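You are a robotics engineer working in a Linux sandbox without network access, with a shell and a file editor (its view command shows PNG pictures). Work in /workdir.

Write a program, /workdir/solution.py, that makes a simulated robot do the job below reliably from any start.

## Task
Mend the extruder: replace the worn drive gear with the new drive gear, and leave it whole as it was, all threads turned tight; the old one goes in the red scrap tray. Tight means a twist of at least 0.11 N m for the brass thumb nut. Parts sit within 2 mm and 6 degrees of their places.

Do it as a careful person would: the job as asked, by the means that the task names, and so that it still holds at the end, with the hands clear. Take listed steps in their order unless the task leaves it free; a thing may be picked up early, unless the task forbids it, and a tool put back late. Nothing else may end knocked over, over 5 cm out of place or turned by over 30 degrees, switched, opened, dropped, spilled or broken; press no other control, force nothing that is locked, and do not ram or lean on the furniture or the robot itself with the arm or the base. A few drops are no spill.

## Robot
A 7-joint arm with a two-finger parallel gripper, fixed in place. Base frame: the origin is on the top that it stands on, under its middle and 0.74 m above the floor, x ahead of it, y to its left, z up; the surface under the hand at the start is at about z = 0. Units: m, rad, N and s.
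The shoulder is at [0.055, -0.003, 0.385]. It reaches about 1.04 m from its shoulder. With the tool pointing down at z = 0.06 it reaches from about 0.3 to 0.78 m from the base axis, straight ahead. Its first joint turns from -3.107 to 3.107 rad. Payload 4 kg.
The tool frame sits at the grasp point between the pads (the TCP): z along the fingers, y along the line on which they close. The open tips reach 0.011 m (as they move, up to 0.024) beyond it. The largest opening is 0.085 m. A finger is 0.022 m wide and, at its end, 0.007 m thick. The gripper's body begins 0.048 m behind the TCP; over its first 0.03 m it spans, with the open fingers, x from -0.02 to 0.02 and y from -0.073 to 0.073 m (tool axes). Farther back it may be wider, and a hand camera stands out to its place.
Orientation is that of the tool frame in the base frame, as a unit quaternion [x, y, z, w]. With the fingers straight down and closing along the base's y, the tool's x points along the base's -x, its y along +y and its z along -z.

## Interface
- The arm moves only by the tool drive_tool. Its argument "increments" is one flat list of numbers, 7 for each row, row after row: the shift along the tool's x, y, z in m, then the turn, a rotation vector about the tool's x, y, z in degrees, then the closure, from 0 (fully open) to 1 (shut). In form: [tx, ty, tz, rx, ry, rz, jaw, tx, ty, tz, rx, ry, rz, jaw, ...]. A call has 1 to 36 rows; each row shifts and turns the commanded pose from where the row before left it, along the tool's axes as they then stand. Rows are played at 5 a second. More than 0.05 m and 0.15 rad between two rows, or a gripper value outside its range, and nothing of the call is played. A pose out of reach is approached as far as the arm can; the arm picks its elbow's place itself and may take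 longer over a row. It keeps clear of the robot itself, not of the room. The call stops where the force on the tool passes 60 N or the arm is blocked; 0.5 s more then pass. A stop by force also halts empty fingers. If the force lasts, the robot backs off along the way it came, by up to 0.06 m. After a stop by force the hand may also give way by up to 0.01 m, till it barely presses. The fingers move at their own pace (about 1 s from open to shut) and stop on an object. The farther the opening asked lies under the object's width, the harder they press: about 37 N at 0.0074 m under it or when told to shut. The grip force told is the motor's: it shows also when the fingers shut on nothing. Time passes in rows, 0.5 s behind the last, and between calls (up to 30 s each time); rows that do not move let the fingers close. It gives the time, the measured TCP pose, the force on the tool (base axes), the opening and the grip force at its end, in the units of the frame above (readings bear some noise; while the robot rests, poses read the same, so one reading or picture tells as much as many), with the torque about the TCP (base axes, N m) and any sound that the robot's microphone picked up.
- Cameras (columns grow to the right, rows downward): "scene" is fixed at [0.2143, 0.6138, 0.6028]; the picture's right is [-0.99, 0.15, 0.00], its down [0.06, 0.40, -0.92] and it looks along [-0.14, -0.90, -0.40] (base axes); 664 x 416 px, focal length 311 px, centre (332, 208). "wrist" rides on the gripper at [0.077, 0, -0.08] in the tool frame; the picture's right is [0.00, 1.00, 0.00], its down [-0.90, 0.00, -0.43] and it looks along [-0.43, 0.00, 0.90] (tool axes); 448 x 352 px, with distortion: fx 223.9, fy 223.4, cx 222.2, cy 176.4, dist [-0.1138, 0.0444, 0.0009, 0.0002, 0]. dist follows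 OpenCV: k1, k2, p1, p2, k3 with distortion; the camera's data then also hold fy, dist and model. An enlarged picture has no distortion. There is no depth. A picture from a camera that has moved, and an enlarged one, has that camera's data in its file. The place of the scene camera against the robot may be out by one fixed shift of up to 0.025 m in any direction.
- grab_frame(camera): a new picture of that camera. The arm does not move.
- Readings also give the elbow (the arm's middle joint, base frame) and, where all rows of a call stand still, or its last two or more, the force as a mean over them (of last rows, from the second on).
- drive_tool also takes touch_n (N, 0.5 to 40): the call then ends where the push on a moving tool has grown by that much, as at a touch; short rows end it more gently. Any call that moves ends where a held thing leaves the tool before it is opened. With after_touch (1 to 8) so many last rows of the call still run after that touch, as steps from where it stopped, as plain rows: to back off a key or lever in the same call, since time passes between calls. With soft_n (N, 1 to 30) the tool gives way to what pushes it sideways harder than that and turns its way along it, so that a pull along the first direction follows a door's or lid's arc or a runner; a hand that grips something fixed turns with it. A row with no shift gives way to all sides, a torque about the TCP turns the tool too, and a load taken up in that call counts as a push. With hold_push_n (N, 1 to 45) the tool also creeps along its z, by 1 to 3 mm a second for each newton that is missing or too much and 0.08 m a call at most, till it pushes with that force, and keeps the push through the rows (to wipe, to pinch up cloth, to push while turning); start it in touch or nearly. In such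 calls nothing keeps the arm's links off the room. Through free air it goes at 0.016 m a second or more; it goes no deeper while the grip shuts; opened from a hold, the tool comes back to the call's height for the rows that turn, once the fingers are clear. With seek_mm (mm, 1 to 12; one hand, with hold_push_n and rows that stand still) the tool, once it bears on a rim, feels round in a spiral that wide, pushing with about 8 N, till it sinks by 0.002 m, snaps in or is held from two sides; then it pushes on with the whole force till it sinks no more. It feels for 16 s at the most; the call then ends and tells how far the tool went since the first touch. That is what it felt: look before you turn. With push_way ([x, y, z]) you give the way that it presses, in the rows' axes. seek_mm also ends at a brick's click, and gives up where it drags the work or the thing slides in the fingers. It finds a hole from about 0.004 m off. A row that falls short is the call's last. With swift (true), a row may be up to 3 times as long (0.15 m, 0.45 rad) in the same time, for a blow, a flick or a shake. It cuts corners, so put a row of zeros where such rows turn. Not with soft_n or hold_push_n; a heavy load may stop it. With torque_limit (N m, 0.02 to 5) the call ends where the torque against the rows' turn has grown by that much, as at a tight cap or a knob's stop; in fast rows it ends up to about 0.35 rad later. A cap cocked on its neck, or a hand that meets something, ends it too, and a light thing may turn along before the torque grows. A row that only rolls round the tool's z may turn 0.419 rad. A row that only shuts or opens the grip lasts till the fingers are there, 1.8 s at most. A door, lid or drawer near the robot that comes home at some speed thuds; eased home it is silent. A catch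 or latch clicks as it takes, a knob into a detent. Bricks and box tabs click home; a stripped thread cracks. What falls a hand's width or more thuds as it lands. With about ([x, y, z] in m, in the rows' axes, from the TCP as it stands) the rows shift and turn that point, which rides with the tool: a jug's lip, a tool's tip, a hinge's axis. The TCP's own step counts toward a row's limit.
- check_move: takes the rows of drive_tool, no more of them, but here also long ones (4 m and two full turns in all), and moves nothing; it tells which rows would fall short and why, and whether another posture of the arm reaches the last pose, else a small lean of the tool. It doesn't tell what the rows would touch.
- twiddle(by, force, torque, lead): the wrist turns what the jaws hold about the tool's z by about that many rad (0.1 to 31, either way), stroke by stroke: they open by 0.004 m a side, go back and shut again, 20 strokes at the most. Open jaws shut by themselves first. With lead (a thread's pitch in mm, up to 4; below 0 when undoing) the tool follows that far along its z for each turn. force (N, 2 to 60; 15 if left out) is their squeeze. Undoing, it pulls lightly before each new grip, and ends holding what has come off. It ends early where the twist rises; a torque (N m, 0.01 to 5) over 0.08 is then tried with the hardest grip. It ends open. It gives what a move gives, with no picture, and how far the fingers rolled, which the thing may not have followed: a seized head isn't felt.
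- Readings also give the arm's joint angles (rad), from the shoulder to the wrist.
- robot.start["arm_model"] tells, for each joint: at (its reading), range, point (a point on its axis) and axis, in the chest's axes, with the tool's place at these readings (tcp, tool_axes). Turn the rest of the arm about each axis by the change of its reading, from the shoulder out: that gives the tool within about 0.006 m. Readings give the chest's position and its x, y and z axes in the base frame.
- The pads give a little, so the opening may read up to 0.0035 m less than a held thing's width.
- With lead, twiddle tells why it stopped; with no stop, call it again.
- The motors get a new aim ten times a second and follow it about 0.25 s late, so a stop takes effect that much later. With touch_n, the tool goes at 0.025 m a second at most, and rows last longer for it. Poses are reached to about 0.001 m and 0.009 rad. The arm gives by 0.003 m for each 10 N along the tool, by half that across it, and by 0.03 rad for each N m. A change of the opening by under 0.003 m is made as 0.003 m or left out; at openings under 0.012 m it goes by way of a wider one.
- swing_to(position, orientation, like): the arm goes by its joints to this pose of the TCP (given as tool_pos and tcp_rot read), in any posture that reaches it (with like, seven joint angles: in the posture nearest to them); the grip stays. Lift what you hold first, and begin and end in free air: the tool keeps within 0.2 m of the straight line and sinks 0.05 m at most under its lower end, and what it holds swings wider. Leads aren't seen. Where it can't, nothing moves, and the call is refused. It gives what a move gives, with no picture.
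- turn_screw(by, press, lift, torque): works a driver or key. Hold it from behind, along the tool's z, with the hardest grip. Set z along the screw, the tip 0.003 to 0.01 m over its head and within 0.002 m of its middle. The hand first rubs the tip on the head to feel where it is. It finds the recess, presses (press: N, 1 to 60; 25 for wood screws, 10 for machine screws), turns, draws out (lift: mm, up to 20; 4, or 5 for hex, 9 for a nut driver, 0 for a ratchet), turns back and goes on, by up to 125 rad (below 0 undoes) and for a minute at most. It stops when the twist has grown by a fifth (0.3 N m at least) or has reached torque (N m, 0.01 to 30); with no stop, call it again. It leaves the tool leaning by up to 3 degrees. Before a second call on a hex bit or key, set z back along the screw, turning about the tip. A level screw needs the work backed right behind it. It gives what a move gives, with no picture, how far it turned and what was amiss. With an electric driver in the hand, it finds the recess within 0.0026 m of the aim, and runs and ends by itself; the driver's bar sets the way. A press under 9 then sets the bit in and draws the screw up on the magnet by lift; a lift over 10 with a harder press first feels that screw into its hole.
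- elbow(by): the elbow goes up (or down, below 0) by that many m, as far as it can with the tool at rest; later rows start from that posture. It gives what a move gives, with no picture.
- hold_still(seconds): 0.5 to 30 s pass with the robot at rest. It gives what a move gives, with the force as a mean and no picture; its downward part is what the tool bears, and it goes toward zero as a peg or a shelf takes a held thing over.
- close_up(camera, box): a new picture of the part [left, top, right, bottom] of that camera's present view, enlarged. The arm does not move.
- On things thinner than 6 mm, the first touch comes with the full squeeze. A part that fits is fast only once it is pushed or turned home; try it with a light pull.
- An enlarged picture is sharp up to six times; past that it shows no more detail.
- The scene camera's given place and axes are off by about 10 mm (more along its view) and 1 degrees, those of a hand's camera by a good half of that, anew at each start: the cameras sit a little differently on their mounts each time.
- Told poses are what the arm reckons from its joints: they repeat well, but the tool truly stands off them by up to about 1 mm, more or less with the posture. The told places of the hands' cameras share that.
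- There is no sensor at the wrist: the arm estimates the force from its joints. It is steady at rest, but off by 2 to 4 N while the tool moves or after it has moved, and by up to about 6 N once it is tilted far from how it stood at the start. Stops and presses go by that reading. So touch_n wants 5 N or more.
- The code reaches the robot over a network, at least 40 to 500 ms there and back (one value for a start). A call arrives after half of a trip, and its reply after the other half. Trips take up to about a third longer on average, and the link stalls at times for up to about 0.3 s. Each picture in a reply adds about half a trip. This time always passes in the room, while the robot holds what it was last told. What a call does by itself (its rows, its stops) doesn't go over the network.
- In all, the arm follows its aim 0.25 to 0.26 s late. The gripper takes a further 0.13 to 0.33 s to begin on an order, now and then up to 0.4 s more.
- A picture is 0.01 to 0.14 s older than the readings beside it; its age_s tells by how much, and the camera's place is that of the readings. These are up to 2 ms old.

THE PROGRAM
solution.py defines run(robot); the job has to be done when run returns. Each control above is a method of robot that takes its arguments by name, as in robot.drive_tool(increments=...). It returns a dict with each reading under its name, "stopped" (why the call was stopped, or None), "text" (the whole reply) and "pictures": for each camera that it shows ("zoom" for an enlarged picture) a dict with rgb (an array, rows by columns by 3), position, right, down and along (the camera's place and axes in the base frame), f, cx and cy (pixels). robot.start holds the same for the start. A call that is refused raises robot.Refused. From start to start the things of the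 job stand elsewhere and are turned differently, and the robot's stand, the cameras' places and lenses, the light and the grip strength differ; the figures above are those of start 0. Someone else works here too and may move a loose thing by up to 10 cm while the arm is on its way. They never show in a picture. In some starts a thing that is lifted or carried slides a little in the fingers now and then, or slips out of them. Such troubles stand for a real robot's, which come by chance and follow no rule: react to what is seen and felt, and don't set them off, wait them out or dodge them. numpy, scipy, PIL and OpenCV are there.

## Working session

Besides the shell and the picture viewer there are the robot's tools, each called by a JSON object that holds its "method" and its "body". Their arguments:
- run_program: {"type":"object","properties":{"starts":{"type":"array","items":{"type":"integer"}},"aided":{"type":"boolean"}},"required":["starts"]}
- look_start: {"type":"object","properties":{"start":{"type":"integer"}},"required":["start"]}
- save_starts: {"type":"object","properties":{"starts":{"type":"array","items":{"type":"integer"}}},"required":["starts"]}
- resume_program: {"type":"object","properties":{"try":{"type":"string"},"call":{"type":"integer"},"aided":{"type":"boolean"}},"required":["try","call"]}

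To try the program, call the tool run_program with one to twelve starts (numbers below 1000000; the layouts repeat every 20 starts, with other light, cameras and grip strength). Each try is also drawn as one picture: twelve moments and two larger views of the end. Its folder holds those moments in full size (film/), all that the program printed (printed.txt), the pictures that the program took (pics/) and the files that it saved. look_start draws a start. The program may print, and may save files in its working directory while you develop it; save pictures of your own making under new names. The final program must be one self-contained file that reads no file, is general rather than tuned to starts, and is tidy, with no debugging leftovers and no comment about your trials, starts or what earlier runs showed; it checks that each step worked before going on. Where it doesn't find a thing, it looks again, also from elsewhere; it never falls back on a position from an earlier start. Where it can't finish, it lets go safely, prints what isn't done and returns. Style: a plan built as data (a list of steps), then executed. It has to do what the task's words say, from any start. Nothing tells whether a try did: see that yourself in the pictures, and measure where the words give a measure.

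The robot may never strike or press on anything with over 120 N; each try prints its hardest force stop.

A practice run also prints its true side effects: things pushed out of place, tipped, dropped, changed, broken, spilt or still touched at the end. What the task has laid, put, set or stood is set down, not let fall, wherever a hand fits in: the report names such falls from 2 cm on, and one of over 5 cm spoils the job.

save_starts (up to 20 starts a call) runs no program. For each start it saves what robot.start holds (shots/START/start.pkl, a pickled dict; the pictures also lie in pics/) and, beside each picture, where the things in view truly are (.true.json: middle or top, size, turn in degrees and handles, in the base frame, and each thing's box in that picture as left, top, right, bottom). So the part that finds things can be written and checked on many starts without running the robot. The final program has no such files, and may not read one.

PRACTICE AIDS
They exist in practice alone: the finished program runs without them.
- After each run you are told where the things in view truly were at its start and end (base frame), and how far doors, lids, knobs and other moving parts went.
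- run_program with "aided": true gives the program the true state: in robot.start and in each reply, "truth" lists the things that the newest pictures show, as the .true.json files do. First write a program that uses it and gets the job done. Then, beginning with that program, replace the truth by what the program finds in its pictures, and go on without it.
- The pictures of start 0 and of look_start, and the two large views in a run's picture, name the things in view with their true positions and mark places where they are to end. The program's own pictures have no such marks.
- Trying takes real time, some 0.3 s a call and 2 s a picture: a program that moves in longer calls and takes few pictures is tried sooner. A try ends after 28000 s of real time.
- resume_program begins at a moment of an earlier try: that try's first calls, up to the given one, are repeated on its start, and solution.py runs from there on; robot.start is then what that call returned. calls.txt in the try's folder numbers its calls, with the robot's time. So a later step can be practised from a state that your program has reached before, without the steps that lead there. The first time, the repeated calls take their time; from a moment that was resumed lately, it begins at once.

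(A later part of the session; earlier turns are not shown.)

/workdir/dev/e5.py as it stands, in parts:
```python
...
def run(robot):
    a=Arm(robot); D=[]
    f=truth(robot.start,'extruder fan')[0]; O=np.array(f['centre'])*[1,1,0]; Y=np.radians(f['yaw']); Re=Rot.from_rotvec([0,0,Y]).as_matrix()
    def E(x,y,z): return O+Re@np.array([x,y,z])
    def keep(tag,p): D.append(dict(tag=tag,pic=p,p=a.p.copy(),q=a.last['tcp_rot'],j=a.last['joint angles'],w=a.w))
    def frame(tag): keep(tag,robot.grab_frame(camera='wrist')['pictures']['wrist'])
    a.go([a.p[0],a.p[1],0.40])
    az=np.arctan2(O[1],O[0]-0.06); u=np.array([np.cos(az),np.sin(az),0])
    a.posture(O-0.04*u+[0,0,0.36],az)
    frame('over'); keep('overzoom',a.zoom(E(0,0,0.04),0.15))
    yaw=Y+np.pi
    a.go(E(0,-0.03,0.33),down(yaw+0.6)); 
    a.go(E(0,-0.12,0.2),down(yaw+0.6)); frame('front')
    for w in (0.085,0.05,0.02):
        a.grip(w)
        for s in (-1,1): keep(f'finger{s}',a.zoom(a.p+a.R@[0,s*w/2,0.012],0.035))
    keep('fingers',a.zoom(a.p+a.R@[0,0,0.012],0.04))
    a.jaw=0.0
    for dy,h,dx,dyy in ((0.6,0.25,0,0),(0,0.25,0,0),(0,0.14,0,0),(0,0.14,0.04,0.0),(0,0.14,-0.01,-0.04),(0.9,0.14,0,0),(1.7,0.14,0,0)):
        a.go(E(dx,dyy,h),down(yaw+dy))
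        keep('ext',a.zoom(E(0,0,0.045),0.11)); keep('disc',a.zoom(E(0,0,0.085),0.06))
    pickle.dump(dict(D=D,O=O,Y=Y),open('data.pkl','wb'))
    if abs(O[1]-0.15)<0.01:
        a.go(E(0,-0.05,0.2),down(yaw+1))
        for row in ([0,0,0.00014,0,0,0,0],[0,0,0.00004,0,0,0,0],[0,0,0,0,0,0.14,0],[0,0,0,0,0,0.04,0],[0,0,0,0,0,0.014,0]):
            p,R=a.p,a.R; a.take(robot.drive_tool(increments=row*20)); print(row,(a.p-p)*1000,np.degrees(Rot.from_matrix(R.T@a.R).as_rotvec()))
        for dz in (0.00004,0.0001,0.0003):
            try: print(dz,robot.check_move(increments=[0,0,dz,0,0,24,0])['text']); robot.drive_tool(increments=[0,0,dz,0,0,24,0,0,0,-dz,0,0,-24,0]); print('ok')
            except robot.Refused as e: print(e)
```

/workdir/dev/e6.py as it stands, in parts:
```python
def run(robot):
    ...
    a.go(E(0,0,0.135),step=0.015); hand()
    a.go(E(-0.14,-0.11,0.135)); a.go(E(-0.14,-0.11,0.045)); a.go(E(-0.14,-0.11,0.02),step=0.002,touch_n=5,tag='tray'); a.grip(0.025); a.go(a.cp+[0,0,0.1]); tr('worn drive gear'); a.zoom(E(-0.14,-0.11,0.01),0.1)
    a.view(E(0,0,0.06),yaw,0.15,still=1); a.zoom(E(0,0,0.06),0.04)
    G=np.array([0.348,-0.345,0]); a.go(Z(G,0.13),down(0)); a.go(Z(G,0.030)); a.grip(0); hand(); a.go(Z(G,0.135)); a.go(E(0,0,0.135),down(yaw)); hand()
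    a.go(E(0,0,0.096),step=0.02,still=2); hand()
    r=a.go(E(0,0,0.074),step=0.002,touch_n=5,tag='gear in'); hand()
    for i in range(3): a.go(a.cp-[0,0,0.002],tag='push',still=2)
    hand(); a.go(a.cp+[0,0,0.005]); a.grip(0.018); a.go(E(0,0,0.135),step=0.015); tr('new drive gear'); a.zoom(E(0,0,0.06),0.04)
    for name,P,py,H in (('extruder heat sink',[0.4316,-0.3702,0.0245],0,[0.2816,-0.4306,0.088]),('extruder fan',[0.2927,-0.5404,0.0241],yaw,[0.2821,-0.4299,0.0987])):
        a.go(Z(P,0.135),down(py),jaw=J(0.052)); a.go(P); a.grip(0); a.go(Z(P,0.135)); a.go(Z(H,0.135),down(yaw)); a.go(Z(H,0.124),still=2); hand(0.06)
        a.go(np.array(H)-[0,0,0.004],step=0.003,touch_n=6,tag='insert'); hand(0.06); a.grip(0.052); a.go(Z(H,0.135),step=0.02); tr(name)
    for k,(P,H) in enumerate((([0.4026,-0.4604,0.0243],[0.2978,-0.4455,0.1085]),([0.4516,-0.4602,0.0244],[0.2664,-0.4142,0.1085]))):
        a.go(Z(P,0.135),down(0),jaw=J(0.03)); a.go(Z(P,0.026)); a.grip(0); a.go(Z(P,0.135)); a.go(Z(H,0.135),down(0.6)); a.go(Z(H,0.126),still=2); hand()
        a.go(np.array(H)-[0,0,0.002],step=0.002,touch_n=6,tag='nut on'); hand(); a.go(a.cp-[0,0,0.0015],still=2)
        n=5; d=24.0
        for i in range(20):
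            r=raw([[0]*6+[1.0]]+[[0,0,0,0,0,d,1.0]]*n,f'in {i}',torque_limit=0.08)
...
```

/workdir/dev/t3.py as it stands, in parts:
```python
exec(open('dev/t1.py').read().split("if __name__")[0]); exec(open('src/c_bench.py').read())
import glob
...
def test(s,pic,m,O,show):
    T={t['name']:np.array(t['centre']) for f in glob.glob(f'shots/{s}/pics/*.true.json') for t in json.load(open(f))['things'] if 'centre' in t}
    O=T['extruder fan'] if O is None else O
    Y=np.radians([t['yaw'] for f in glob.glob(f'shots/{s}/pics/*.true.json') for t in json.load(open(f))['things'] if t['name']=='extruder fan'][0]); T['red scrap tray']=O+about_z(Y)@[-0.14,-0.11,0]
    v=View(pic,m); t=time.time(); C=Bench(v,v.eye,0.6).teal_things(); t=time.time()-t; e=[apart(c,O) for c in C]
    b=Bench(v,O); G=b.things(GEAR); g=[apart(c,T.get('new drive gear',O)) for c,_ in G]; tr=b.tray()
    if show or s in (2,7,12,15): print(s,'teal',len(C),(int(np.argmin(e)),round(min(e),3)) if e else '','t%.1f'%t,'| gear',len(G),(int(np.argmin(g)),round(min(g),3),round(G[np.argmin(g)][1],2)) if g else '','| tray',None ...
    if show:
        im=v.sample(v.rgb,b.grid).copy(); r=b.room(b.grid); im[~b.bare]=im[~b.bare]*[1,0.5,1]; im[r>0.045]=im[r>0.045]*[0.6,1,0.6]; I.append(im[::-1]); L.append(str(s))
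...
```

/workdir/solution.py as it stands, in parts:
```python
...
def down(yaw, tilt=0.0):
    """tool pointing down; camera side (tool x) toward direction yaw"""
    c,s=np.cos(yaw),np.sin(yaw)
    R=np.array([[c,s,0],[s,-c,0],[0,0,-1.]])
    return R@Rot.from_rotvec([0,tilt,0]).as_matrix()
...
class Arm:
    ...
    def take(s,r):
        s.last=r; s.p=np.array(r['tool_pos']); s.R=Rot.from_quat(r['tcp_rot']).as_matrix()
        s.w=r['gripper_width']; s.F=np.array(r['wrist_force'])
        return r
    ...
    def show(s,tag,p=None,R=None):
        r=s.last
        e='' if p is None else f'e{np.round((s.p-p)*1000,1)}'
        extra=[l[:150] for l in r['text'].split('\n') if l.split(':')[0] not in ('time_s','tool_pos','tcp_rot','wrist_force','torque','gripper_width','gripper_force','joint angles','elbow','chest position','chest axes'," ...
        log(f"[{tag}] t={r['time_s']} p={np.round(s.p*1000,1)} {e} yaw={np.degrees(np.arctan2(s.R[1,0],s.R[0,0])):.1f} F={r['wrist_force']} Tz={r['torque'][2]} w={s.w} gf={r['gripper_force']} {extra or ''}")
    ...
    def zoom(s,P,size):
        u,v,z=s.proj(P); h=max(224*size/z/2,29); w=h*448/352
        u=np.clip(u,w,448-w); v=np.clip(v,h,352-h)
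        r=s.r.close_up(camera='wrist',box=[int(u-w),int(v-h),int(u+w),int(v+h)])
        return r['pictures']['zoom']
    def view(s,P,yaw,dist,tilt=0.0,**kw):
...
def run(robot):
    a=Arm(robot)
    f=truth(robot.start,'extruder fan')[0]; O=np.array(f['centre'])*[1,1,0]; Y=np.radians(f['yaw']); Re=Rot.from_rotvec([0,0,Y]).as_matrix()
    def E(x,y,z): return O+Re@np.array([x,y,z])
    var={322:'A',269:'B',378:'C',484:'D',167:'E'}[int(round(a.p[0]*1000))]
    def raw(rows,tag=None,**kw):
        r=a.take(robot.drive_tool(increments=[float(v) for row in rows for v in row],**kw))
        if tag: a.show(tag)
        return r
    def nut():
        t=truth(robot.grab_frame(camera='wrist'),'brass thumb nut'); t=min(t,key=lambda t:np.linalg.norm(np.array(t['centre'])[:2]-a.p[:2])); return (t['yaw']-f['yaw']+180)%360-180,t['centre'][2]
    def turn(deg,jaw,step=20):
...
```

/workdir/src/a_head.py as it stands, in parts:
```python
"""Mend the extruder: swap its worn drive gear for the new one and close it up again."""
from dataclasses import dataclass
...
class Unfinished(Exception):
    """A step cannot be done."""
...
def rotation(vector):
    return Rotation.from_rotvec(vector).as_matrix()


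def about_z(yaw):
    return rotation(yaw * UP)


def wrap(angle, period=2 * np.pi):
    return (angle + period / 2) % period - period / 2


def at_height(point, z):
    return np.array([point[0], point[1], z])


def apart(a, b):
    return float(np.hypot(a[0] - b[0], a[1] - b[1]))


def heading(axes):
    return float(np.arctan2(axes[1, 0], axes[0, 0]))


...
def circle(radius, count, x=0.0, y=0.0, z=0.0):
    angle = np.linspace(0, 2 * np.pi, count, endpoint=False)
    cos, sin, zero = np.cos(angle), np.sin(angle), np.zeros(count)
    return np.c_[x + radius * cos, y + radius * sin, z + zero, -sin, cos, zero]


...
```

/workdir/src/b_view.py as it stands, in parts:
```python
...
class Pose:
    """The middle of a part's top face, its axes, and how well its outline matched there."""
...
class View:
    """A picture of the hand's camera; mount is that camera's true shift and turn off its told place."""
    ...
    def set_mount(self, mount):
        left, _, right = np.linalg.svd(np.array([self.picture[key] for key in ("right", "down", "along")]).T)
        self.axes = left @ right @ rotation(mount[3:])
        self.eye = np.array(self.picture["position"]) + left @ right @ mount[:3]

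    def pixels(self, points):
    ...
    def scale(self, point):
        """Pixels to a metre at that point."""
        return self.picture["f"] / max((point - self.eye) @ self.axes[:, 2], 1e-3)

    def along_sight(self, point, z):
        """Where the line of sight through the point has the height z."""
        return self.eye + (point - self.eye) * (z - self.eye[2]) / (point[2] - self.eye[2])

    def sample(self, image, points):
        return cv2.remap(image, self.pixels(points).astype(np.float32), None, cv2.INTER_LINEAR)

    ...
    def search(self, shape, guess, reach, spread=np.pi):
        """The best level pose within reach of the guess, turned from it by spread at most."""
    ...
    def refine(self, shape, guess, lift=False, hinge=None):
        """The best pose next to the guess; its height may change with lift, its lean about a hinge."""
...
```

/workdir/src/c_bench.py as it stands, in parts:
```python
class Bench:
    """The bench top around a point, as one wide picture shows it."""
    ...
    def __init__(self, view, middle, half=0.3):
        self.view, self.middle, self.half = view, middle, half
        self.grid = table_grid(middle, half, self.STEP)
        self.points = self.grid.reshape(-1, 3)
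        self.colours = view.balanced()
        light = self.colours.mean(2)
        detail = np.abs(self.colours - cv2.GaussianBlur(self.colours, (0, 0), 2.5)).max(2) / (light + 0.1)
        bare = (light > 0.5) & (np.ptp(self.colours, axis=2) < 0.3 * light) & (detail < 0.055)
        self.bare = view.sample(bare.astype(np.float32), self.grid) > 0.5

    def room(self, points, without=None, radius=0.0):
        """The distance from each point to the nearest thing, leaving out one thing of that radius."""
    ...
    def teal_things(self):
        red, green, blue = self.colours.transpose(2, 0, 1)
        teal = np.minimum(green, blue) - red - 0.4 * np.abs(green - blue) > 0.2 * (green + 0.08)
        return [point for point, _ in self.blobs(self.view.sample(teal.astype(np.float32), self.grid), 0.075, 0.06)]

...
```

View /workdir/pics/m.png

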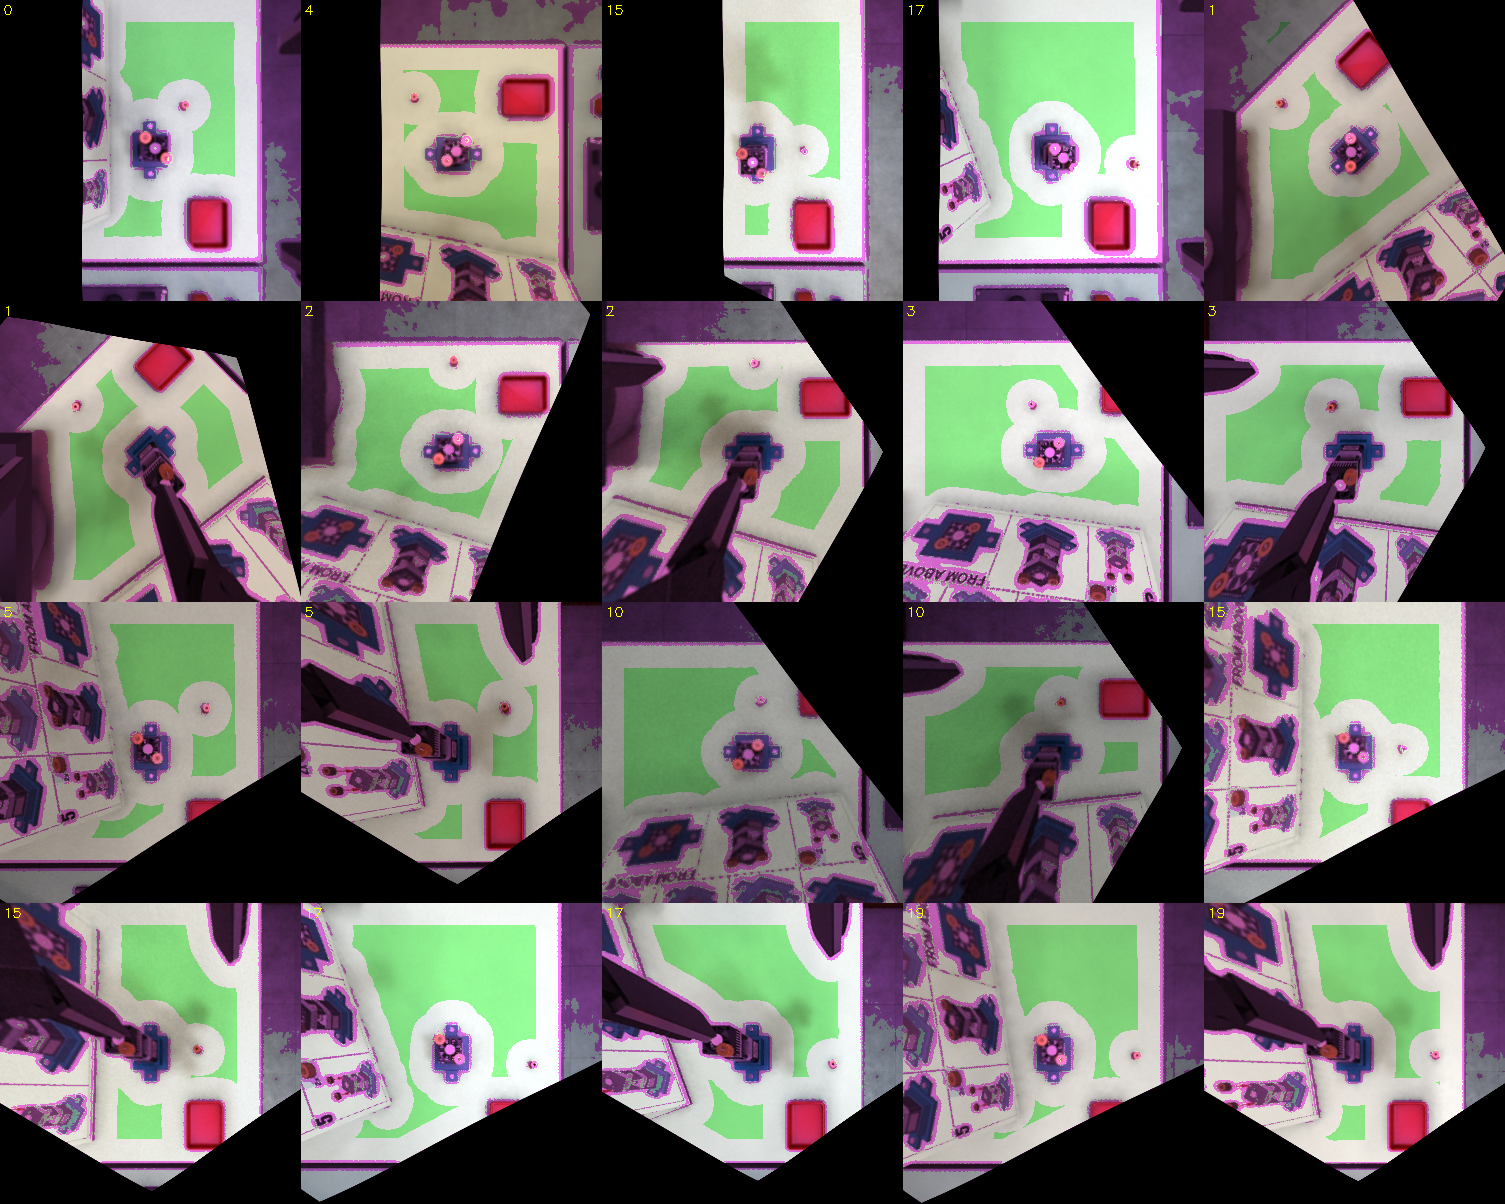

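```bash
cd /workdir && python3 - <<'E'
s=open('src/c_bench.py').read()
s=s.replace('''        self.bare = view.sample(bare.astype(np.float32), self.grid) > 0.5
''','''        bare = (view.sample(bare.astype(np.float32), self.grid) > 0.5).astype(np.uint8)
        count, patches = cv2.connectedComponents(cv2.erode(bare, np.ones((3, 3), np.uint8)))
        near = np.linalg.norm(self.grid[..., :2] - middle[:2], axis=2) < 0.15
        largest = 1 + np.bincount(patches[near], minlength=count + 1)[1:].argmax()
        self.bare = cv2.dilate((patches == largest).astype(np.uint8), np.ones((3, 3), np.uint8)) > 0
''').replace("self.view, self.middle, self.half = view, middle, half","self.view, self.middle, self.half = view, middle, half")
open('src/c_bench.py','w').write(s)
E
cat > src/d_arm.py <<'E'
# ---------------------------------------------------------------- moving

WIDEST = 85 * MM
SHOULDER = np.array([0.055, 0.0, 0.0])
NO_MOVE = np.zeros(3)


def pointing_down(yaw):
    """The tool's axes with the fingers down and the camera on the side yaw."""
    return about_z(yaw) @ np.diag([1.0, -1.0, -1.0])


def azimuth(point):
    return float(np.arctan2(point[1] - SHOULDER[1], point[0] - SHOULDER[0]))


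class Arm:
    """Moves in the base frame, keeps track of the commanded pose and watches what is held."""

    def __init__(self, robot):
        self.robot = robot
        self.opening = WIDEST
        self.held_width = None
        self.read(robot.start)
        self.aim, self.aim_axes = self.position, self.axes
        self.mount = np.zeros(6)
        camera = View(robot.start["pictures"]["wrist"], self.mount)
        self.lens = camera.picture
        self.camera_at, self.camera_axes = self.axes.T @ (camera.eye - self.position), self.axes.T @ camera.axes

    def read(self, reply):
        self.position = np.array(reply["tool_pos"])
        self.axes = Rotation.from_quat(reply["tcp_rot"]).as_matrix()
        self.width = reply["gripper_width"]
        self.twist = reply["torque"][2]
        self.stopped = reply["stopped"]

    def play(self, steps, **options):
        """Plays steps of (shift, turn, opening) and tells whether all of them ran."""
        for first in range(0, len(steps), 36):
            start, rows = self.aim, []
            for shift, turn, self.opening in steps[first:first + 36]:
                rows += [*self.aim_axes.T @ shift, *np.degrees(self.aim_axes.T @ turn), 1 - self.opening / WIDEST]
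                self.aim, self.aim_axes = self.aim + shift, rotation(turn) @ self.aim_axes
            self.read(self.robot.drive_tool(increments=[float(value) for value in rows], **options))
            if self.stopped and "row's line" in self.stopped:
                way = (self.aim - start) / np.linalg.norm(self.aim - start)
                self.aim = start + way * (way @ (self.position - start))
            elif self.stopped or "hold_push_n" in options:
                self.aim, self.aim_axes = self.position, self.axes
            if self.held_width and self.opening == 0:
                self.check_hold()
            if self.stopped:
                return False
        return True

    def check_hold(self):
        if self.stopped and "row's line" not in self.stopped:
            stopped = self.stopped
            self.read(self.robot.drive_tool(increments=[0, 0, 0, 0, 0, 0, 1] * 4))
            self.stopped = stopped
        if self.width < self.held_width - 6 * MM:
            self.held_width = None
            raise Slipped

    def move(self, position, axes=None, opening=None, step=0.04, rest=0, **options):
        """Goes straight to a pose, in rows no longer than step and none so short as to be lost."""
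        opening = self.opening if opening is None else opening
        shift = position - self.aim
        turn = NO_MOVE if axes is None else Rotation.from_matrix(axes @ self.aim_axes.T).as_rotvec()
        length, angle = np.linalg.norm(shift), np.linalg.norm(turn)
        count = max(int(np.ceil(max(length / step, angle / 0.14))), 1)
        shifts, turns = min(count, int(length / (0.15 * MM))), min(count, int(angle / 0.003))
        steps = [(shift / shifts if k < shifts else NO_MOVE, turn / turns if k < turns else NO_MOVE, opening)
                 for k in range(count + rest)]
        return self.play(steps, **options)

    def go(self, position, axes=None, **options):
        """A move through free air, which has to arrive."""
        if not self.move(position, axes, **options):
            raise Unfinished(f"the arm was stopped ({self.stopped})")

    def lower(self, z, step=2 * MM):
        """Sinks to the height z, or until something is touched; tells whether it was."""
        return not self.move(at_height(self.aim, z), step=step, touch_n=6)

    def rest(self, rows=2):
        self.play([(NO_MOVE, NO_MOVE, self.opening)] * rows)

    def set_opening(self, opening):
        if opening > 0:
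            self.held_width = None
        self.play([(NO_MOVE, NO_MOVE, opening)] * 2)

    def grip(self, width):
        """Shuts the fingers and tells whether they hold something of that width."""
        self.set_opening(0.0)
        self.held_width = self.width if abs(self.width - width) < 2.5 * MM else None
        return self.held_width is not None

    def swing(self, position, yaw):
        """Goes to a pose with the elbow straight up, which turning the wrist slowly spoils."""
        axes, side = pointing_down(yaw), azimuth(position)
        self.read(self.robot.swing_to(position=position.tolist(),
                                      orientation=Rotation.from_matrix(axes).as_quat().tolist(),
                                      like=[side, 0.5, 0.0, 1.6, 0.0, 1.0, float(wrap(yaw - side))]))
        self.aim, self.aim_axes = (self.position, self.axes) if self.stopped else (position, axes)

    def frame(self):
        return View(self.robot.grab_frame(camera="wrist")["pictures"]["wrist"], self.mount)

    def close_up(self, point, size):
        """An enlarged picture of a patch that wide around the point, or None if that is out of view."""
        axes = self.axes @ self.camera_axes
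        view = View({**self.lens, "position": self.position + self.axes @ self.camera_at,
                     "right": axes[:, 0], "down": axes[:, 1], "along": axes[:, 2]}, self.mount)
        full = np.array(view.rgb.shape[1::-1], float)
        middle = view.pixels(point)
        if np.any(middle < 0.03 * full) or np.any(middle > 0.97 * full):
            return None
        half = full / 2 * np.clip(size * view.scale(point) / full[1], 1 / 6, 1)
        middle = np.clip(middle, half, full - half)
        reply = self.robot.close_up(camera="wrist", box=[int(edge) for edge in (*middle - half, *middle + half)])
        self.read(reply)
        return View(reply["pictures"]["zoom"], self.mount)


E
cat > src/e_job.py <<'E'
# ---------------------------------------------------------------- the job
# The extruder's frame has its origin on the bench under the motor shaft; -y is the open side,
# where the tray stands. The hand keeps its camera over that side.

STUD = 15.5 * MM
STUD_TOP = 96 * MM
SHAFT_TOP = 60 * MM
COVER_TOP = 84 * MM
PITCH = 0.7 * MM
TIGHT = 0.13  # N m, a little over what is asked
SEARCH_Z = 0.42
TRAVEL_Z = 0.14
GOOD_MATCH = 0.62
WORK_YAW = np.pi
BENCH_YAWS = np.radians(np.arange(180, 331, 10))
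STROKE_START, STROKE_ROWS, STROKE_ROW = np.radians(160), 6, np.radians(24)
STROKE_TURNS = STROKE_ROWS * STROKE_ROW / (2 * np.pi)
VIEWPOINTS = [(0.0, -0.09, 0.22, 215), (0.04, -0.10, 0.24, 270), (-0.08, -0.10, 0.24, 180),
              (0.10, -0.08, 0.24, 240), (-0.05, -0.06, 0.32, 300), (0.0, -0.12, 0.32, 170)]


@dataclass(eq=False)
class Part:
    name: str
    shape: Shape
    seat: tuple  # of its underside, in the extruder's frame
    entry_z: float  # the top of the stud or shaft that it goes on
    place: str = "seat"  # or "bench", "hand", "tray", "lost"
    pose: Pose = None  # on the bench, as last seen
    hold: Pose = None  # in the tool's frame
    tight_z: float = None  # a nut's top as it was found


class Job:
    def __init__(self, robot):
        self.arm = Arm(robot)
        self.origin, self.yaw, self.tray = None, 0.0, None
        self.parts = {part.name: part for part in (
            Part("front nut", NUT, (-STUD, -STUD, COVER_TOP), STUD_TOP),
            Part("rear nut", NUT, (STUD, STUD, COVER_TOP), STUD_TOP),
            Part("fan", FAN, (0, 0, 74 * MM), STUD_TOP),
            Part("heat sink", SINK, (0, 0, 64 * MM), STUD_TOP),
            Part("worn gear", GEAR, (0, 0, 48 * MM), SHAFT_TOP),
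            Part("new gear", GEAR, (0, 0, 48 * MM), SHAFT_TOP, "lost"))}

    def at(self, x, y, z):
        return self.origin + about_z(self.yaw) @ np.array([x, y, z])

    def tool(self, yaw):
        return pointing_down(self.yaw + yaw)

    def seated(self, part):
        return Pose(self.at(*part.seat) + part.shape.height * UP, about_z(self.yaw))

    # -- getting about

    def rise(self, z=TRAVEL_Z):
        if self.arm.aim[2] < z - MM:
            self.arm.go(at_height(self.arm.aim, z), step=0.02)

    def travel(self, point, axes=None, z=TRAVEL_Z, opening=None):
        self.rise()
        self.arm.go(at_height(point, z), axes, opening=opening, rest=1)

    def stand_back(self, viewpoint=VIEWPOINTS[0]):
        """Goes to a viewpoint in a fresh posture and maps the bench from there."""
        *position, yaw = viewpoint
        self.travel(self.at(*position), self.tool(np.radians(yaw)), position[2])
        self.arm.swing(self.at(*position), self.yaw + np.radians(yaw))
        return self.bench()

    def bench(self):
        return Bench(self.arm.frame(), self.origin)

    # -- finding things

    def look_for(self, shape, guess, reach, spread=np.pi, slack=3 * MM):
        """The shape's pose within reach of the guess and slack of its height, or None."""
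        view = self.arm.close_up(guess.position, 1.35 * shape.width + 2 * reach)
        if view is None:
            return None
        pose = view.search(shape, guess, reach, spread)
        if pose.score < GOOD_MATCH or abs(pose.position[2] - guess.position[2]) > slack:
            return None
        pose.view = view
        return pose

    def look_on_bench(self, part, guess, reach):
        """The part's pose on the bench near the guess, or None."""
        shape = part.shape
        pose = self.look_for(shape, guess, reach, slack=8 * MM)
        if pose is None or (shape is GEAR and is_brass(pose.view, pose) != (part.name == "new gear")):
            return None
        turn = wrap(heading(pose.axes) - heading(guess.axes), shape.period)
        return Pose(pose.view.along_sight(pose.position, shape.height), about_z(turn) @ guess.axes, pose.score)

    def find_extruder(self):
        arm = self.arm
        self.rise(SEARCH_Z)
        first = azimuth(arm.aim)
        for turn in (0.0, 0.6, -0.6, 1.2, -1.2, 0.3, -0.3, 1.8, -1.8):
            side = float(np.clip(first + turn, -2.2, 2.2))
            lookout = SHOULDER + np.array([0.42 * np.cos(side), 0.42 * np.sin(side), SEARCH_Z])
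            arm.swing(lookout, side)
            for spot in Bench(arm.frame(), arm.position, 0.5).teal_things()[:10]:
                pose = self.look_for_cover(at_height(spot, COVER_TOP))
                if pose and self.confirm_extruder(pose):
                    return
                if pose:
                    arm.swing(lookout, side)
        raise Unfinished("the extruder was not found")

    def look_for_cover(self, point):
        """The fan with its nuts within a few centimetres of the point, or None."""
        view = self.arm.close_up(point, 0.13)
        if view is None:
            return None
        hub = view.search(HUB, Pose(point, np.eye(3)), 0.04)
        pose = view.search(COVER, Pose(view.along_sight(hub.position, COVER_TOP), np.eye(3)), 2 * MM)
        if pose.score < GOOD_MATCH or abs(pose.position[2] - COVER_TOP) > 0.025:
            return None
        return Pose(view.along_sight(pose.position, COVER_TOP), pose.axes)

    def confirm_extruder(self, pose):
        """Looks again from above, which a printed picture fails, and finds the open side by the tray."""
        side = azimuth(pose.position)
        for turn, back in ((0.0, 0.0), (0.7, 0.0), (-0.7, 0.0), (0.0, 0.08)):
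            self.arm.go(at_height(pose.position - back * about_z(side)[:, 0], 0.36), pointing_down(side + turn), rest=1)
            again = self.look_for_cover(pose.position)
            if again is None or apart(again.position, pose.position) > 0.025:
                return False
            self.tray = Bench(self.arm.frame(), again.position).tray()
            if self.tray:
                self.origin, self.yaw = at_height(again.position, 0.0), heading(again.axes)
                if (self.tray.position - self.origin) @ again.axes @ [1, 1, 0] > 0:
                    self.yaw += np.pi
                return True
        raise Unfinished("the scrap tray was not found")

    def calibrate(self):
        """Finds the extruder's exact place and the camera's true mount from views all round the fan."""
        arm, sightings = self.arm, []
        arm.swing(self.at(0, -0.03, 0.36), self.yaw + np.radians(215))
        for x, y, z, yaw in ((0, -0.03, 0.26, 215), (0, -0.02, 0.24, 180), (0, 0, 0.14, 180), (0.04, 0, 0.14, 180),
                             (-0.01, -0.04, 0.14, 180), (0, 0, 0.14, 230), (0, 0, 0.14, 290)):
            arm.go(self.at(x, y, z), self.tool(np.radians(yaw)), rest=2)
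            guess = Pose(self.at(0, 0, COVER_TOP), about_z(self.yaw))
            pose = self.look_for(COVER, guess, 0.015, 0.05, slack=0.025)
            if pose:
                sightings.append((pose.view, pose.view.axes.T @ (pose.position - pose.view.eye),
                                  pose.view.axes.T @ pose.axes[:, 0]))
                arm.mount, self.origin, self.yaw, misfit = adjust(sightings, arm.mount, self.origin, self.yaw)
        if len(sightings) < 5 or misfit > 0.5 * MM:
            raise Unfinished("the extruder could not be measured")

    def spot_part(self, part, bench):
        """Looks closely at what in the bench map might be the part."""
        things = bench.things(part.shape)
        if part.pose:
            things.sort(key=lambda thing: max(apart(thing[0], part.pose.position) - 0.11, 0) * 3 - thing[1])
        axes = part.pose.axes if part.pose else np.eye(3)
        for point, _ in things[:6]:
            pose = self.look_on_bench(part, Pose(point, axes), 0.012)
            if pose:
                part.pose, part.place = pose, "bench"
                return True
        return False

    def find(self, part):
        for viewpoint in VIEWPOINTS:
            if self.spot_part(part, self.stand_back(viewpoint)):
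                return
        raise Unfinished(f"the {part.name} was not found")

    def find_tray(self):
        for viewpoint in VIEWPOINTS:
            self.tray = self.stand_back(viewpoint).tray()
            if self.tray:
                return
        raise Unfinished("the scrap tray was not found")

    def trace(self, part):
        """Finds a part that has slipped out of the fingers."""
        seat = self.seated(part)
        part.pose = Pose(self.arm.position, part.pose.axes if part.pose else seat.axes)
        self.travel(seat.position, self.tool(WORK_YAW), opening=0.06)
        if self.on_seat(part, 6 * MM if part.shape is NUT else 2 * MM):
            part.place = "seat"
        else:
            self.find(part)

    def on_seat(self, part, slack):
        """The part's pose if it is seen on its stud or shaft, no more than slack over its seat."""
        seat = self.seated(part)
        pose = self.look_for(part.shape, Pose(seat.position + slack / 3 * UP, seat.axes), 4 * MM,
                             np.pi if part.shape.round else 0.05, slack + 3 * MM)
        if pose is None:
            return None
        sight = pose.position - pose.view.eye
        on_axis = pose.view.eye + sight * (sight[:2] @ (seat.position - pose.view.eye)[:2]) / (sight[:2] @ sight[:2])
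        if apart(on_axis, seat.position) > 1.5 * MM or not -2 * MM < on_axis[2] - seat.position[2] < slack:
            return None
        return Pose(on_axis, pose.axes, pose.score)

    # -- room for the hand

    def hand_room(self, bench, points, yaw, shape, without=None):
        """The least gap between the open hand, down at each point, and what stands around it."""
        axes = self.tool(yaw)
        half = (shape.width + shape.gap) / 2 + 4 * MM
        own = shape.width * (0.5 if shape.round else 0.71) + 6 * MM
        gaps = [np.full(len(points), 0.02)]
        for side in (-1, 1):
            gaps.append(bench.room(points + side * half * axes[:, 1], without, own) - 0.012)
            gaps.append(bench.room(points + side * (half + 0.02) * axes[:, 1], without, own) + 0.004)
            for offset, radius in (([0, side * (half + 0.025), 0], 0.022), ([0.077, side * 0.025, 0], 0.028)):
                gaps.append(np.linalg.norm((points + axes @ offset - self.origin)[:, :2], axis=1) - radius - 0.028)
        wrist = np.abs(wrap(self.yaw + yaw - np.arctan2(points[:, 1], points[:, 0] - SHOULDER[0])))
        return np.where(wrist < 2.6, np.min(gaps, axis=0), -1.0)

    def free_spot(self, part, bench):
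        """Where, and with which turn of the hand, to set the part down."""
        points = bench.grid[::3, ::3].reshape(-1, 3)
        local = (points - self.origin) @ about_z(self.yaw)
        own = part.shape.width * (0.5 if part.shape.round else 0.71)
        fit = np.minimum(bench.room(points) - own, 0.018)
        for other in self.parts.values():
            if other is not part and other.place == "bench":
                gap = np.linalg.norm((points - other.pose.position)[:, :2], axis=1) - own - other.shape.width * 0.71
                fit = np.minimum(fit, gap - 0.008)
        reach = np.linalg.norm(points[:, :2], axis=1)
        cost = (0.05 * np.linalg.norm(local - [0, -0.06, 0], axis=1) + 0.1 * np.maximum(local[:, 1], 0)
                + 0.5 * np.maximum(0.33 - reach, 0) + 0.5 * np.maximum(reach - 0.7, 0))
        yaws = np.radians([180, 225, 270])
        merit = np.array([np.minimum(fit, self.hand_room(bench, points, yaw, part.shape)) - cost - 0.001 * k
                          for k, yaw in enumerate(yaws)])
        k, best = np.unravel_index(merit.argmax(), merit.shape)
        if merit[k, best] + cost[best] < 0:
            raise Unfinished(f"there is no room for the {part.name}")
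        return points[best], yaws[k]

    def grip_yaw(self, part, bench):
        """The turn of the hand that has most room around the part."""
        if part.shape.round:
            yaws = BENCH_YAWS
        else:
            yaws = np.radians(170) + (heading(part.pose.axes) - self.yaw - np.radians(170)) % (np.pi / 2)
            yaws = [yaw for yaw in (yaws, yaws + np.pi / 2) if yaw < np.radians(335)]
        now = (heading(self.arm.aim_axes) - self.yaw) % (2 * np.pi)
        point = part.pose.position
        return max(yaws, key=lambda yaw: self.hand_room(bench, point[None], yaw, part.shape, point)[0]
                   - 0.004 * abs(yaw - now))

    # -- picking up and setting down

    def take(self, part, pose):
        """Shuts the fingers on a part that is known to be at the pose."""
        arm = self.arm
        if not arm.grip(part.shape.width):
            arm.set_opening(part.shape.width + part.shape.gap)
            return False
        part.place = "hand"
        part.hold = Pose(arm.axes.T @ (pose.position - arm.position), arm.axes.T @ pose.axes)
        return True

    def pick_up(self, part):
        """Takes the part from the bench, looking afresh at each stage of the way down."""
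        arm, shape = self.arm, part.shape
        for _ in range(6):
            self.travel(part.pose.position, opening=shape.width + shape.gap + 0.01)
            pose, bench = self.look_on_bench(part, part.pose, 0.012), self.bench()
            if pose is None:
                if not self.spot_part(part, bench):
                    self.find(part)
                continue
            part.pose = pose
            yaw = self.grip_yaw(part, bench)
            self.travel(pose.position, self.tool(yaw))
            arm.go(at_height(pose.position, shape.grip_z + 0.025), opening=shape.width + shape.gap + 4 * MM, rest=1)
            pose = self.look_on_bench(part, pose, 5 * MM)
            if pose is None:
                continue
            arm.go(at_height(pose.position, arm.aim[2]))
            if arm.lower(shape.grip_z, 4 * MM) and arm.position[2] > shape.grip_z + 2 * MM:
                continue
            arm.rest()
            pose = self.look_on_bench(part, pose, 3 * MM)
            if pose is None:
                continue
            if apart(pose.position, arm.position) > 0.4 * MM:
                arm.go(arm.aim + 0.7 * at_height(pose.position - arm.position, 0.0))
            if self.take(part, pose):
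                pose = self.look_on_bench(part, pose, 3 * MM)
                if pose:
                    part.pose = pose
                    part.hold = Pose(arm.axes.T @ (pose.position - arm.position), arm.axes.T @ pose.axes)
                return
        raise Unfinished(f"the {part.name} could not be picked up")

    def held_pose(self, part):
        arm = self.arm
        return Pose(arm.position + arm.axes @ part.hold.position, arm.axes @ part.hold.axes)

    def check_grip(self, part):
        """Looks at the held part and notes where it has slid to; tells by how much it leans."""
        arm, shape = self.arm, part.shape
        guess = self.held_pose(part)
        view = arm.close_up(guess.position, 1.35 * shape.width + 0.01)
        found = view.search(shape, guess, 6 * MM, np.pi if shape.round else 0.03)
        found = view.refine(shape, found, lift=True, hinge=arm.axes[:, 1])
        same = view.refine(shape, guess)
        if same.score > found.score - 0.1 and apart(same.position, guess.position) < 0.4 * MM:
            return 0.0
        if found.score > GOOD_MATCH:
            part.hold = Pose(arm.axes.T @ (found.position - arm.position), arm.axes.T @ found.axes)
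        return float(np.arccos(np.clip(-part.hold.axes[2, 2], -1, 1)))

    def set_down(self, part, floor_z=0.0):
        """Lowers the held part until it stands, and lets go."""
        arm, shape = self.arm, part.shape
        touch_z = floor_z + shape.height + part.hold.position[2]
        arm.go(at_height(arm.aim, touch_z + 0.014), step=0.025)
        if not arm.lower(touch_z - 8 * MM):
            raise Unfinished(f"the {part.name} did not come to stand")
        pose = self.held_pose(part)
        part.pose = Pose(at_height(pose.position, floor_z + shape.height), about_z(heading(pose.axes)))
        part.place = "bench"
        arm.set_opening(shape.width + shape.gap)
        self.rise()

    def park(self, part, spot=None):
        """Sets the held part on a free spot of the bench."""
        self.rise()
        for _ in range(4):
            point, yaw = spot or self.free_spot(part, self.bench())
            self.travel(point, self.tool(yaw))
            if self.bench().room(point) > part.shape.width * (0.5 if part.shape.round else 0.71):
                return self.set_down(part)
            spot = None
        raise Unfinished(f"there is no room for the {part.name}")

    # -- the nuts

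    def over_nut(self, nut):
        """Puts the open fingers round the nut, ready for a stroke."""
        seat = self.at(*nut.seat)
        self.travel(seat, self.tool(STROKE_START), opening=NUT.width + NUT.gap)
        self.arm.go(seat + (NUT.grip_z + 0.016) * UP)
        if self.arm.lower(seat[2] + NUT.grip_z, 4 * MM) and self.arm.position[2] > seat[2] + NUT.grip_z + 2 * MM:
            raise Unfinished(f"the fingers do not fit round the {nut.name}")
        self.arm.rest()

    def rolls(self, way, opening, rows=STROKE_ROWS):
        return [(NO_MOVE, way * STROKE_ROW * UP, opening)] * rows

    def strokes(self, count, way, press=0.0):
        """Turns the nut stroke by stroke, off (way 1) or on (way -1); begins and ends open."""
        wide = NUT.width + NUT.gap
        push = [(-press * UP, NO_MOVE, 0.0)] if press else []
        ease = [(press * UP, NO_MOVE, wide)] if press else []
        turn = [(NO_MOVE, NO_MOVE, 0.0)] + push + self.rolls(way, 0.0) + [(NO_MOVE, NO_MOVE, wide)] + ease
        back = self.rolls(-way, wide)
        stroke = turn + back if way > 0 else back + turn
        for done in range(0, count, 2):
            if not self.arm.play(stroke * min(2, count - done)):
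                raise Unfinished(f"the nut's stroke was stopped ({self.arm.stopped})")

    def nut_top(self, nut):
        self.arm.rest()
        pose = self.on_seat(nut, 0.013)
        if pose is None:
            raise Unfinished(f"the {nut.name} is not on its stud")
        return pose.position[2]

    def comes_off(self, nut):
        """Grips the nut and pulls lightly; keeps hold of it if it follows."""
        arm = self.arm
        start = arm.aim
        top = at_height(self.at(*nut.seat), self.nut_top(nut))
        arm.go(at_height(start, max(top[2] - NUT.height + NUT.grip_z, start[2])))
        before = arm.aim
        if not self.take(nut, Pose(top, about_z(self.yaw))):
            raise Unfinished(f"the {nut.name} could not be gripped")
        arm.go(before + 4 * MM * UP, rest=2)
        if arm.position[2] - before[2] > 2.6 * MM:
            return True
        arm.go(before)
        nut.place = "seat"
        arm.set_opening(NUT.width + NUT.gap)
        arm.go(start)
        return False

    def unscrew(self, nut):
        self.over_nut(nut)
        if nut.tight_z is None:
            nut.tight_z = self.nut_top(nut)
            self.strokes(12, 1)
        for _ in range(10):
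            if self.comes_off(nut):
                return
            self.strokes(2, 1)
        raise Unfinished(f"the {nut.name} does not come off")

    def twist_nut(self, rows):
        """One tightening stroke; tells the twist that the nut held at its end."""
        arm, wide = self.arm, NUT.width + NUT.gap
        still = [(NO_MOVE, NO_MOVE, 0.0)]
        arm.play(self.rolls(1, wide, rows) + still + self.rolls(-1, 0.0, rows) + 2 * still)
        held = arm.twist
        arm.set_opening(wide)
        return held - arm.twist

    def screw_on(self, nut):
        self.over_nut(nut)
        for _ in range(12):
            turns_left = (self.nut_top(nut) - nut.tight_z) / PITCH
            if turns_left < 1.5:
                break
            self.strokes(int(np.clip((turns_left - 1) / STROKE_TURNS, 1, 4)), -1, 1.5 * MM)
        else:
            raise Unfinished(f"the {nut.name} does not take the thread")
        firm = 0
        for _ in range(14):
            firm = firm + 1 if self.twist_nut(1 if firm else STROKE_ROWS) >= TIGHT else 0
            if firm == 2:
                break
        if firm < 2 or self.nut_top(nut) - nut.tight_z > MM:
            raise Unfinished(f"the {nut.name} did not come tight")
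        self.rise()

    # -- taking parts off and putting them on

    def lift_off(self, part):
        """Takes the part off its studs or shaft."""
        arm, shape = self.arm, part.shape
        if shape is NUT:
            self.unscrew(part)
        else:
            seat = self.at(*part.seat)
            self.travel(seat, self.tool(WORK_YAW), opening=shape.width + shape.gap)
            pose = self.on_seat(part, 2 * MM) or self.seated(part)
            arm.go(seat + (shape.grip_z + 0.016) * UP, step=0.02, rest=1)
            self.reach_down(seat + shape.grip_z * UP)
            if not self.take(part, pose):
                raise Unfinished(f"the {part.name} could not be gripped")
        clear_z = part.entry_z + shape.height + part.hold.position[2] + 4 * MM
        if not arm.move(at_height(arm.aim, clear_z), step=5 * MM):
            raise Unfinished(f"the {part.name} is stuck")
        self.rise()

    def reach_down(self, point):
        """Lowers the open fingers to the point, trying a little to each side if they land on something."""
        arm = self.arm
        above = arm.aim[2]
        for aside in (0.0, 0.8 * MM, -0.8 * MM, 1.6 * MM, -1.6 * MM):
            arm.go(at_height(point + aside * arm.aim_axes[:, 0], above))
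            if not arm.lower(point[2], 3 * MM) or arm.position[2] < point[2] + 2 * MM:
                return
            arm.go(at_height(arm.aim, above))
        raise Unfinished("the fingers do not fit in")

    def fitting_axes(self, part):
        """The tool's axes at which the held part has the turn of its seat."""
        if part.shape.round:
            return self.tool(WORK_YAW)
        turn = heading(self.held_pose(part).axes) - heading(self.arm.axes)
        yaw = np.radians(170) + (-turn - np.radians(170)) % (2 * np.pi)
        while yaw > np.radians(300):
            yaw -= part.shape.period
        return self.tool(yaw)

    def insert(self, part):
        """Lowers the held part onto its studs or shaft; tells whether it went all the way."""
        arm, shape = self.arm, part.shape
        seat = self.seated(part).position
        axes = self.fitting_axes(part)
        entry = at_height(seat, part.entry_z + shape.height)
        self.travel(seat - axes @ part.hold.position, axes)
        for attempt in range(3):
            arm.go(entry + 8 * MM * UP - axes @ part.hold.position, step=0.02, rest=2)
            self.check_grip(part)
            home = seat - axes @ part.hold.position
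            slack = 6 * MM if shape is NUT else 1.6 * MM
            arm.go(entry + 3 * MM * UP - axes @ part.hold.position, rest=1)
            arm.lower(home[2] - 3 * MM)
            if arm.position[2] - home[2] > max(slack, entry[2] - seat[2] - 3 * MM):
                arm.play([(NO_MOVE, NO_MOVE, 0.0)] * 4, hold_push_n=8, seek_mm=2 + attempt)
            if arm.position[2] - home[2] > slack:
                arm.lower(home[2] - 3 * MM)
            if arm.position[2] - home[2] < slack:
                return True
            arm.go(at_height(arm.aim, entry[2] + 8 * MM + part.hold.position[2]), step=5 * MM)
        return False

    def until_done(self, part, action):
        """Does the action, and again after finding the part each time it slips out of the fingers."""
        for _ in range(5):
            try:
                return action(part)
            except Slipped:
                self.trace(part)
        raise Unfinished(f"the {part.name} keeps slipping")

    # -- the steps of the plan

    def take_off(self, part):
        if part.place == "seat":
            spot = self.free_spot(part, self.stand_back())
            self.lift_off(part)
            self.park(part, spot)

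    def scrap(self, part):
        self.find_tray()
        if part.place == "seat":
            self.lift_off(part)
        else:
            self.pick_up(part)
        for _ in range(6):
            self.travel(self.tray.position, self.tool(WORK_YAW))
            tray = self.bench().tray()
            if tray and apart(tray.position, self.arm.position) < 0.012:
                break
            self.tray = tray
            if tray is None:
                self.find_tray()
        else:
            raise Unfinished("the scrap tray could not be reached")
        self.set_down(part, 4 * MM)
        part.place = "tray"

    def put_on(self, part):
        for _ in range(4):
            if part.place == "bench":
                self.stand_back()
                self.pick_up(part)
                if not self.insert(part):
                    self.park(part)
                    continue
                part.place = "seat"
                self.arm.set_opening(part.shape.width + part.shape.gap)
                self.rise()
            if self.on_seat(part, 6 * MM if part.shape is NUT else 2 * MM):
                return self.screw_on(part) if part.shape is NUT else None
            self.trace(part)
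        raise Unfinished(f"the {part.name} does not go on")

    def inspect(self):
        self.travel(self.origin, self.tool(WORK_YAW), opening=WIDEST)
        for name in ("fan", "front nut", "rear nut"):
            if not self.on_seat(self.parts[name], 1.5 * MM):
                raise Unfinished(f"the {name} is not in its place")

    def withdraw(self):
        """Sets down what is held and takes the hand clear."""
        for part in self.parts.values():
            if part.place == "hand" and self.arm.held_width:
                self.park(part)
        if self.origin is not None:
            self.travel(self.at(0, -0.08, 0), z=0.25)


def is_brass(view, pose):
    """Whether the gear at the pose is yellow, on its top or its sides."""
    rings = np.array([circle(radius, 24, z=z)[:, :3] for radius, z in ((4.5, 0), (6.5, -4), (6.5, -9))])
    red, green, blue = view.sample(view.rgb, pose.position + rings * MM).astype(float).transpose(2, 0, 1)
    return bool(np.percentile((green - blue) / (red + 20), 85) > 0.2)


def adjust(sightings, mount, origin, yaw):
    """The camera mount and the extruder's origin and yaw that best explain the sightings, and their misfit."""
    def misfits(x):
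        rows = [x[:6] * 0.014]
        for view, middle, side in sightings:
            view.set_mount(x[:6])
            point, way = view.eye + view.axes @ middle, view.axes @ side
            rows.append([*view.along_sight(point, COVER_TOP)[:2] - x[6:8], 0.15 * (point[2] - COVER_TOP),
                         0.03 * wrap(np.arctan2(way[1], way[0]) - x[8])])
        return np.concatenate(rows) / MM

    result = least_squares(misfits, [*mount, *origin[:2], yaw], x_scale=MM)
    return result.x[:6], at_height(result.x[6:8], 0.0), result.x[8], np.sqrt(np.mean(result.fun[6:] ** 2)) * MM


PLAN = [
    ("find the extruder", Job.find_extruder, None),
    ("measure the extruder", Job.calibrate, None),
    ("find the new gear", Job.find, "new gear"),
    ("take off the front nut", Job.take_off, "front nut"),
    ("take off the rear nut", Job.take_off, "rear nut"),
    ("take off the fan", Job.take_off, "fan"),
    ("take off the heat sink", Job.take_off, "heat sink"),
    ("put the worn gear in the scrap tray", Job.scrap, "worn gear"),
    ("put on the new gear", Job.put_on, "new gear"),
    ("put on the heat sink", Job.put_on, "heat sink"),
    ("put on the fan", Job.put_on, "fan"),
    ("screw on the rear nut", Job.put_on, "rear nut"),
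    ("screw on the front nut", Job.put_on, "front nut"),
    ("inspect the extruder", Job.inspect, None),
]


def run(robot):
    job = Job(robot)
    for number, (title, step, name) in enumerate(PLAN):
        try:
            if name:
                job.until_done(job.parts[name], lambda part: step(job, part))
            else:
                step(job)
        except (Unfinished, robot.Refused) as trouble:
            print(f"Stopped: {trouble}. Not done: {'; '.join(entry[0] for entry in PLAN[number:])}.")
            break
    try:
        job.withdraw()
    except (Unfinished, Slipped, robot.Refused) as trouble:
        print(f"The hand could not be taken clear: {trouble}.")
E
cat > dev/harness.py <<'E'


# ======================= development harness =======================
import pickle, time, traceback, functools
np.set_printoptions(precision=1, suppress=True, linewidth=200)
_S = dict(t=0.0, n=0, truth=[], depth=0, job=None, fits=[])
def _log(*a):
    with open('log.txt', 'a') as f: print(f"{_S['n']:4d} {_S['t']:6.1f} " + ' ' * _S['depth'], *a, file=f)
def _E(p):
    j = _S['job']
    return (np.asarray(p) if j.origin is None else about_z(j.yaw).T @ (np.asarray(p) - j.origin)) * 1000
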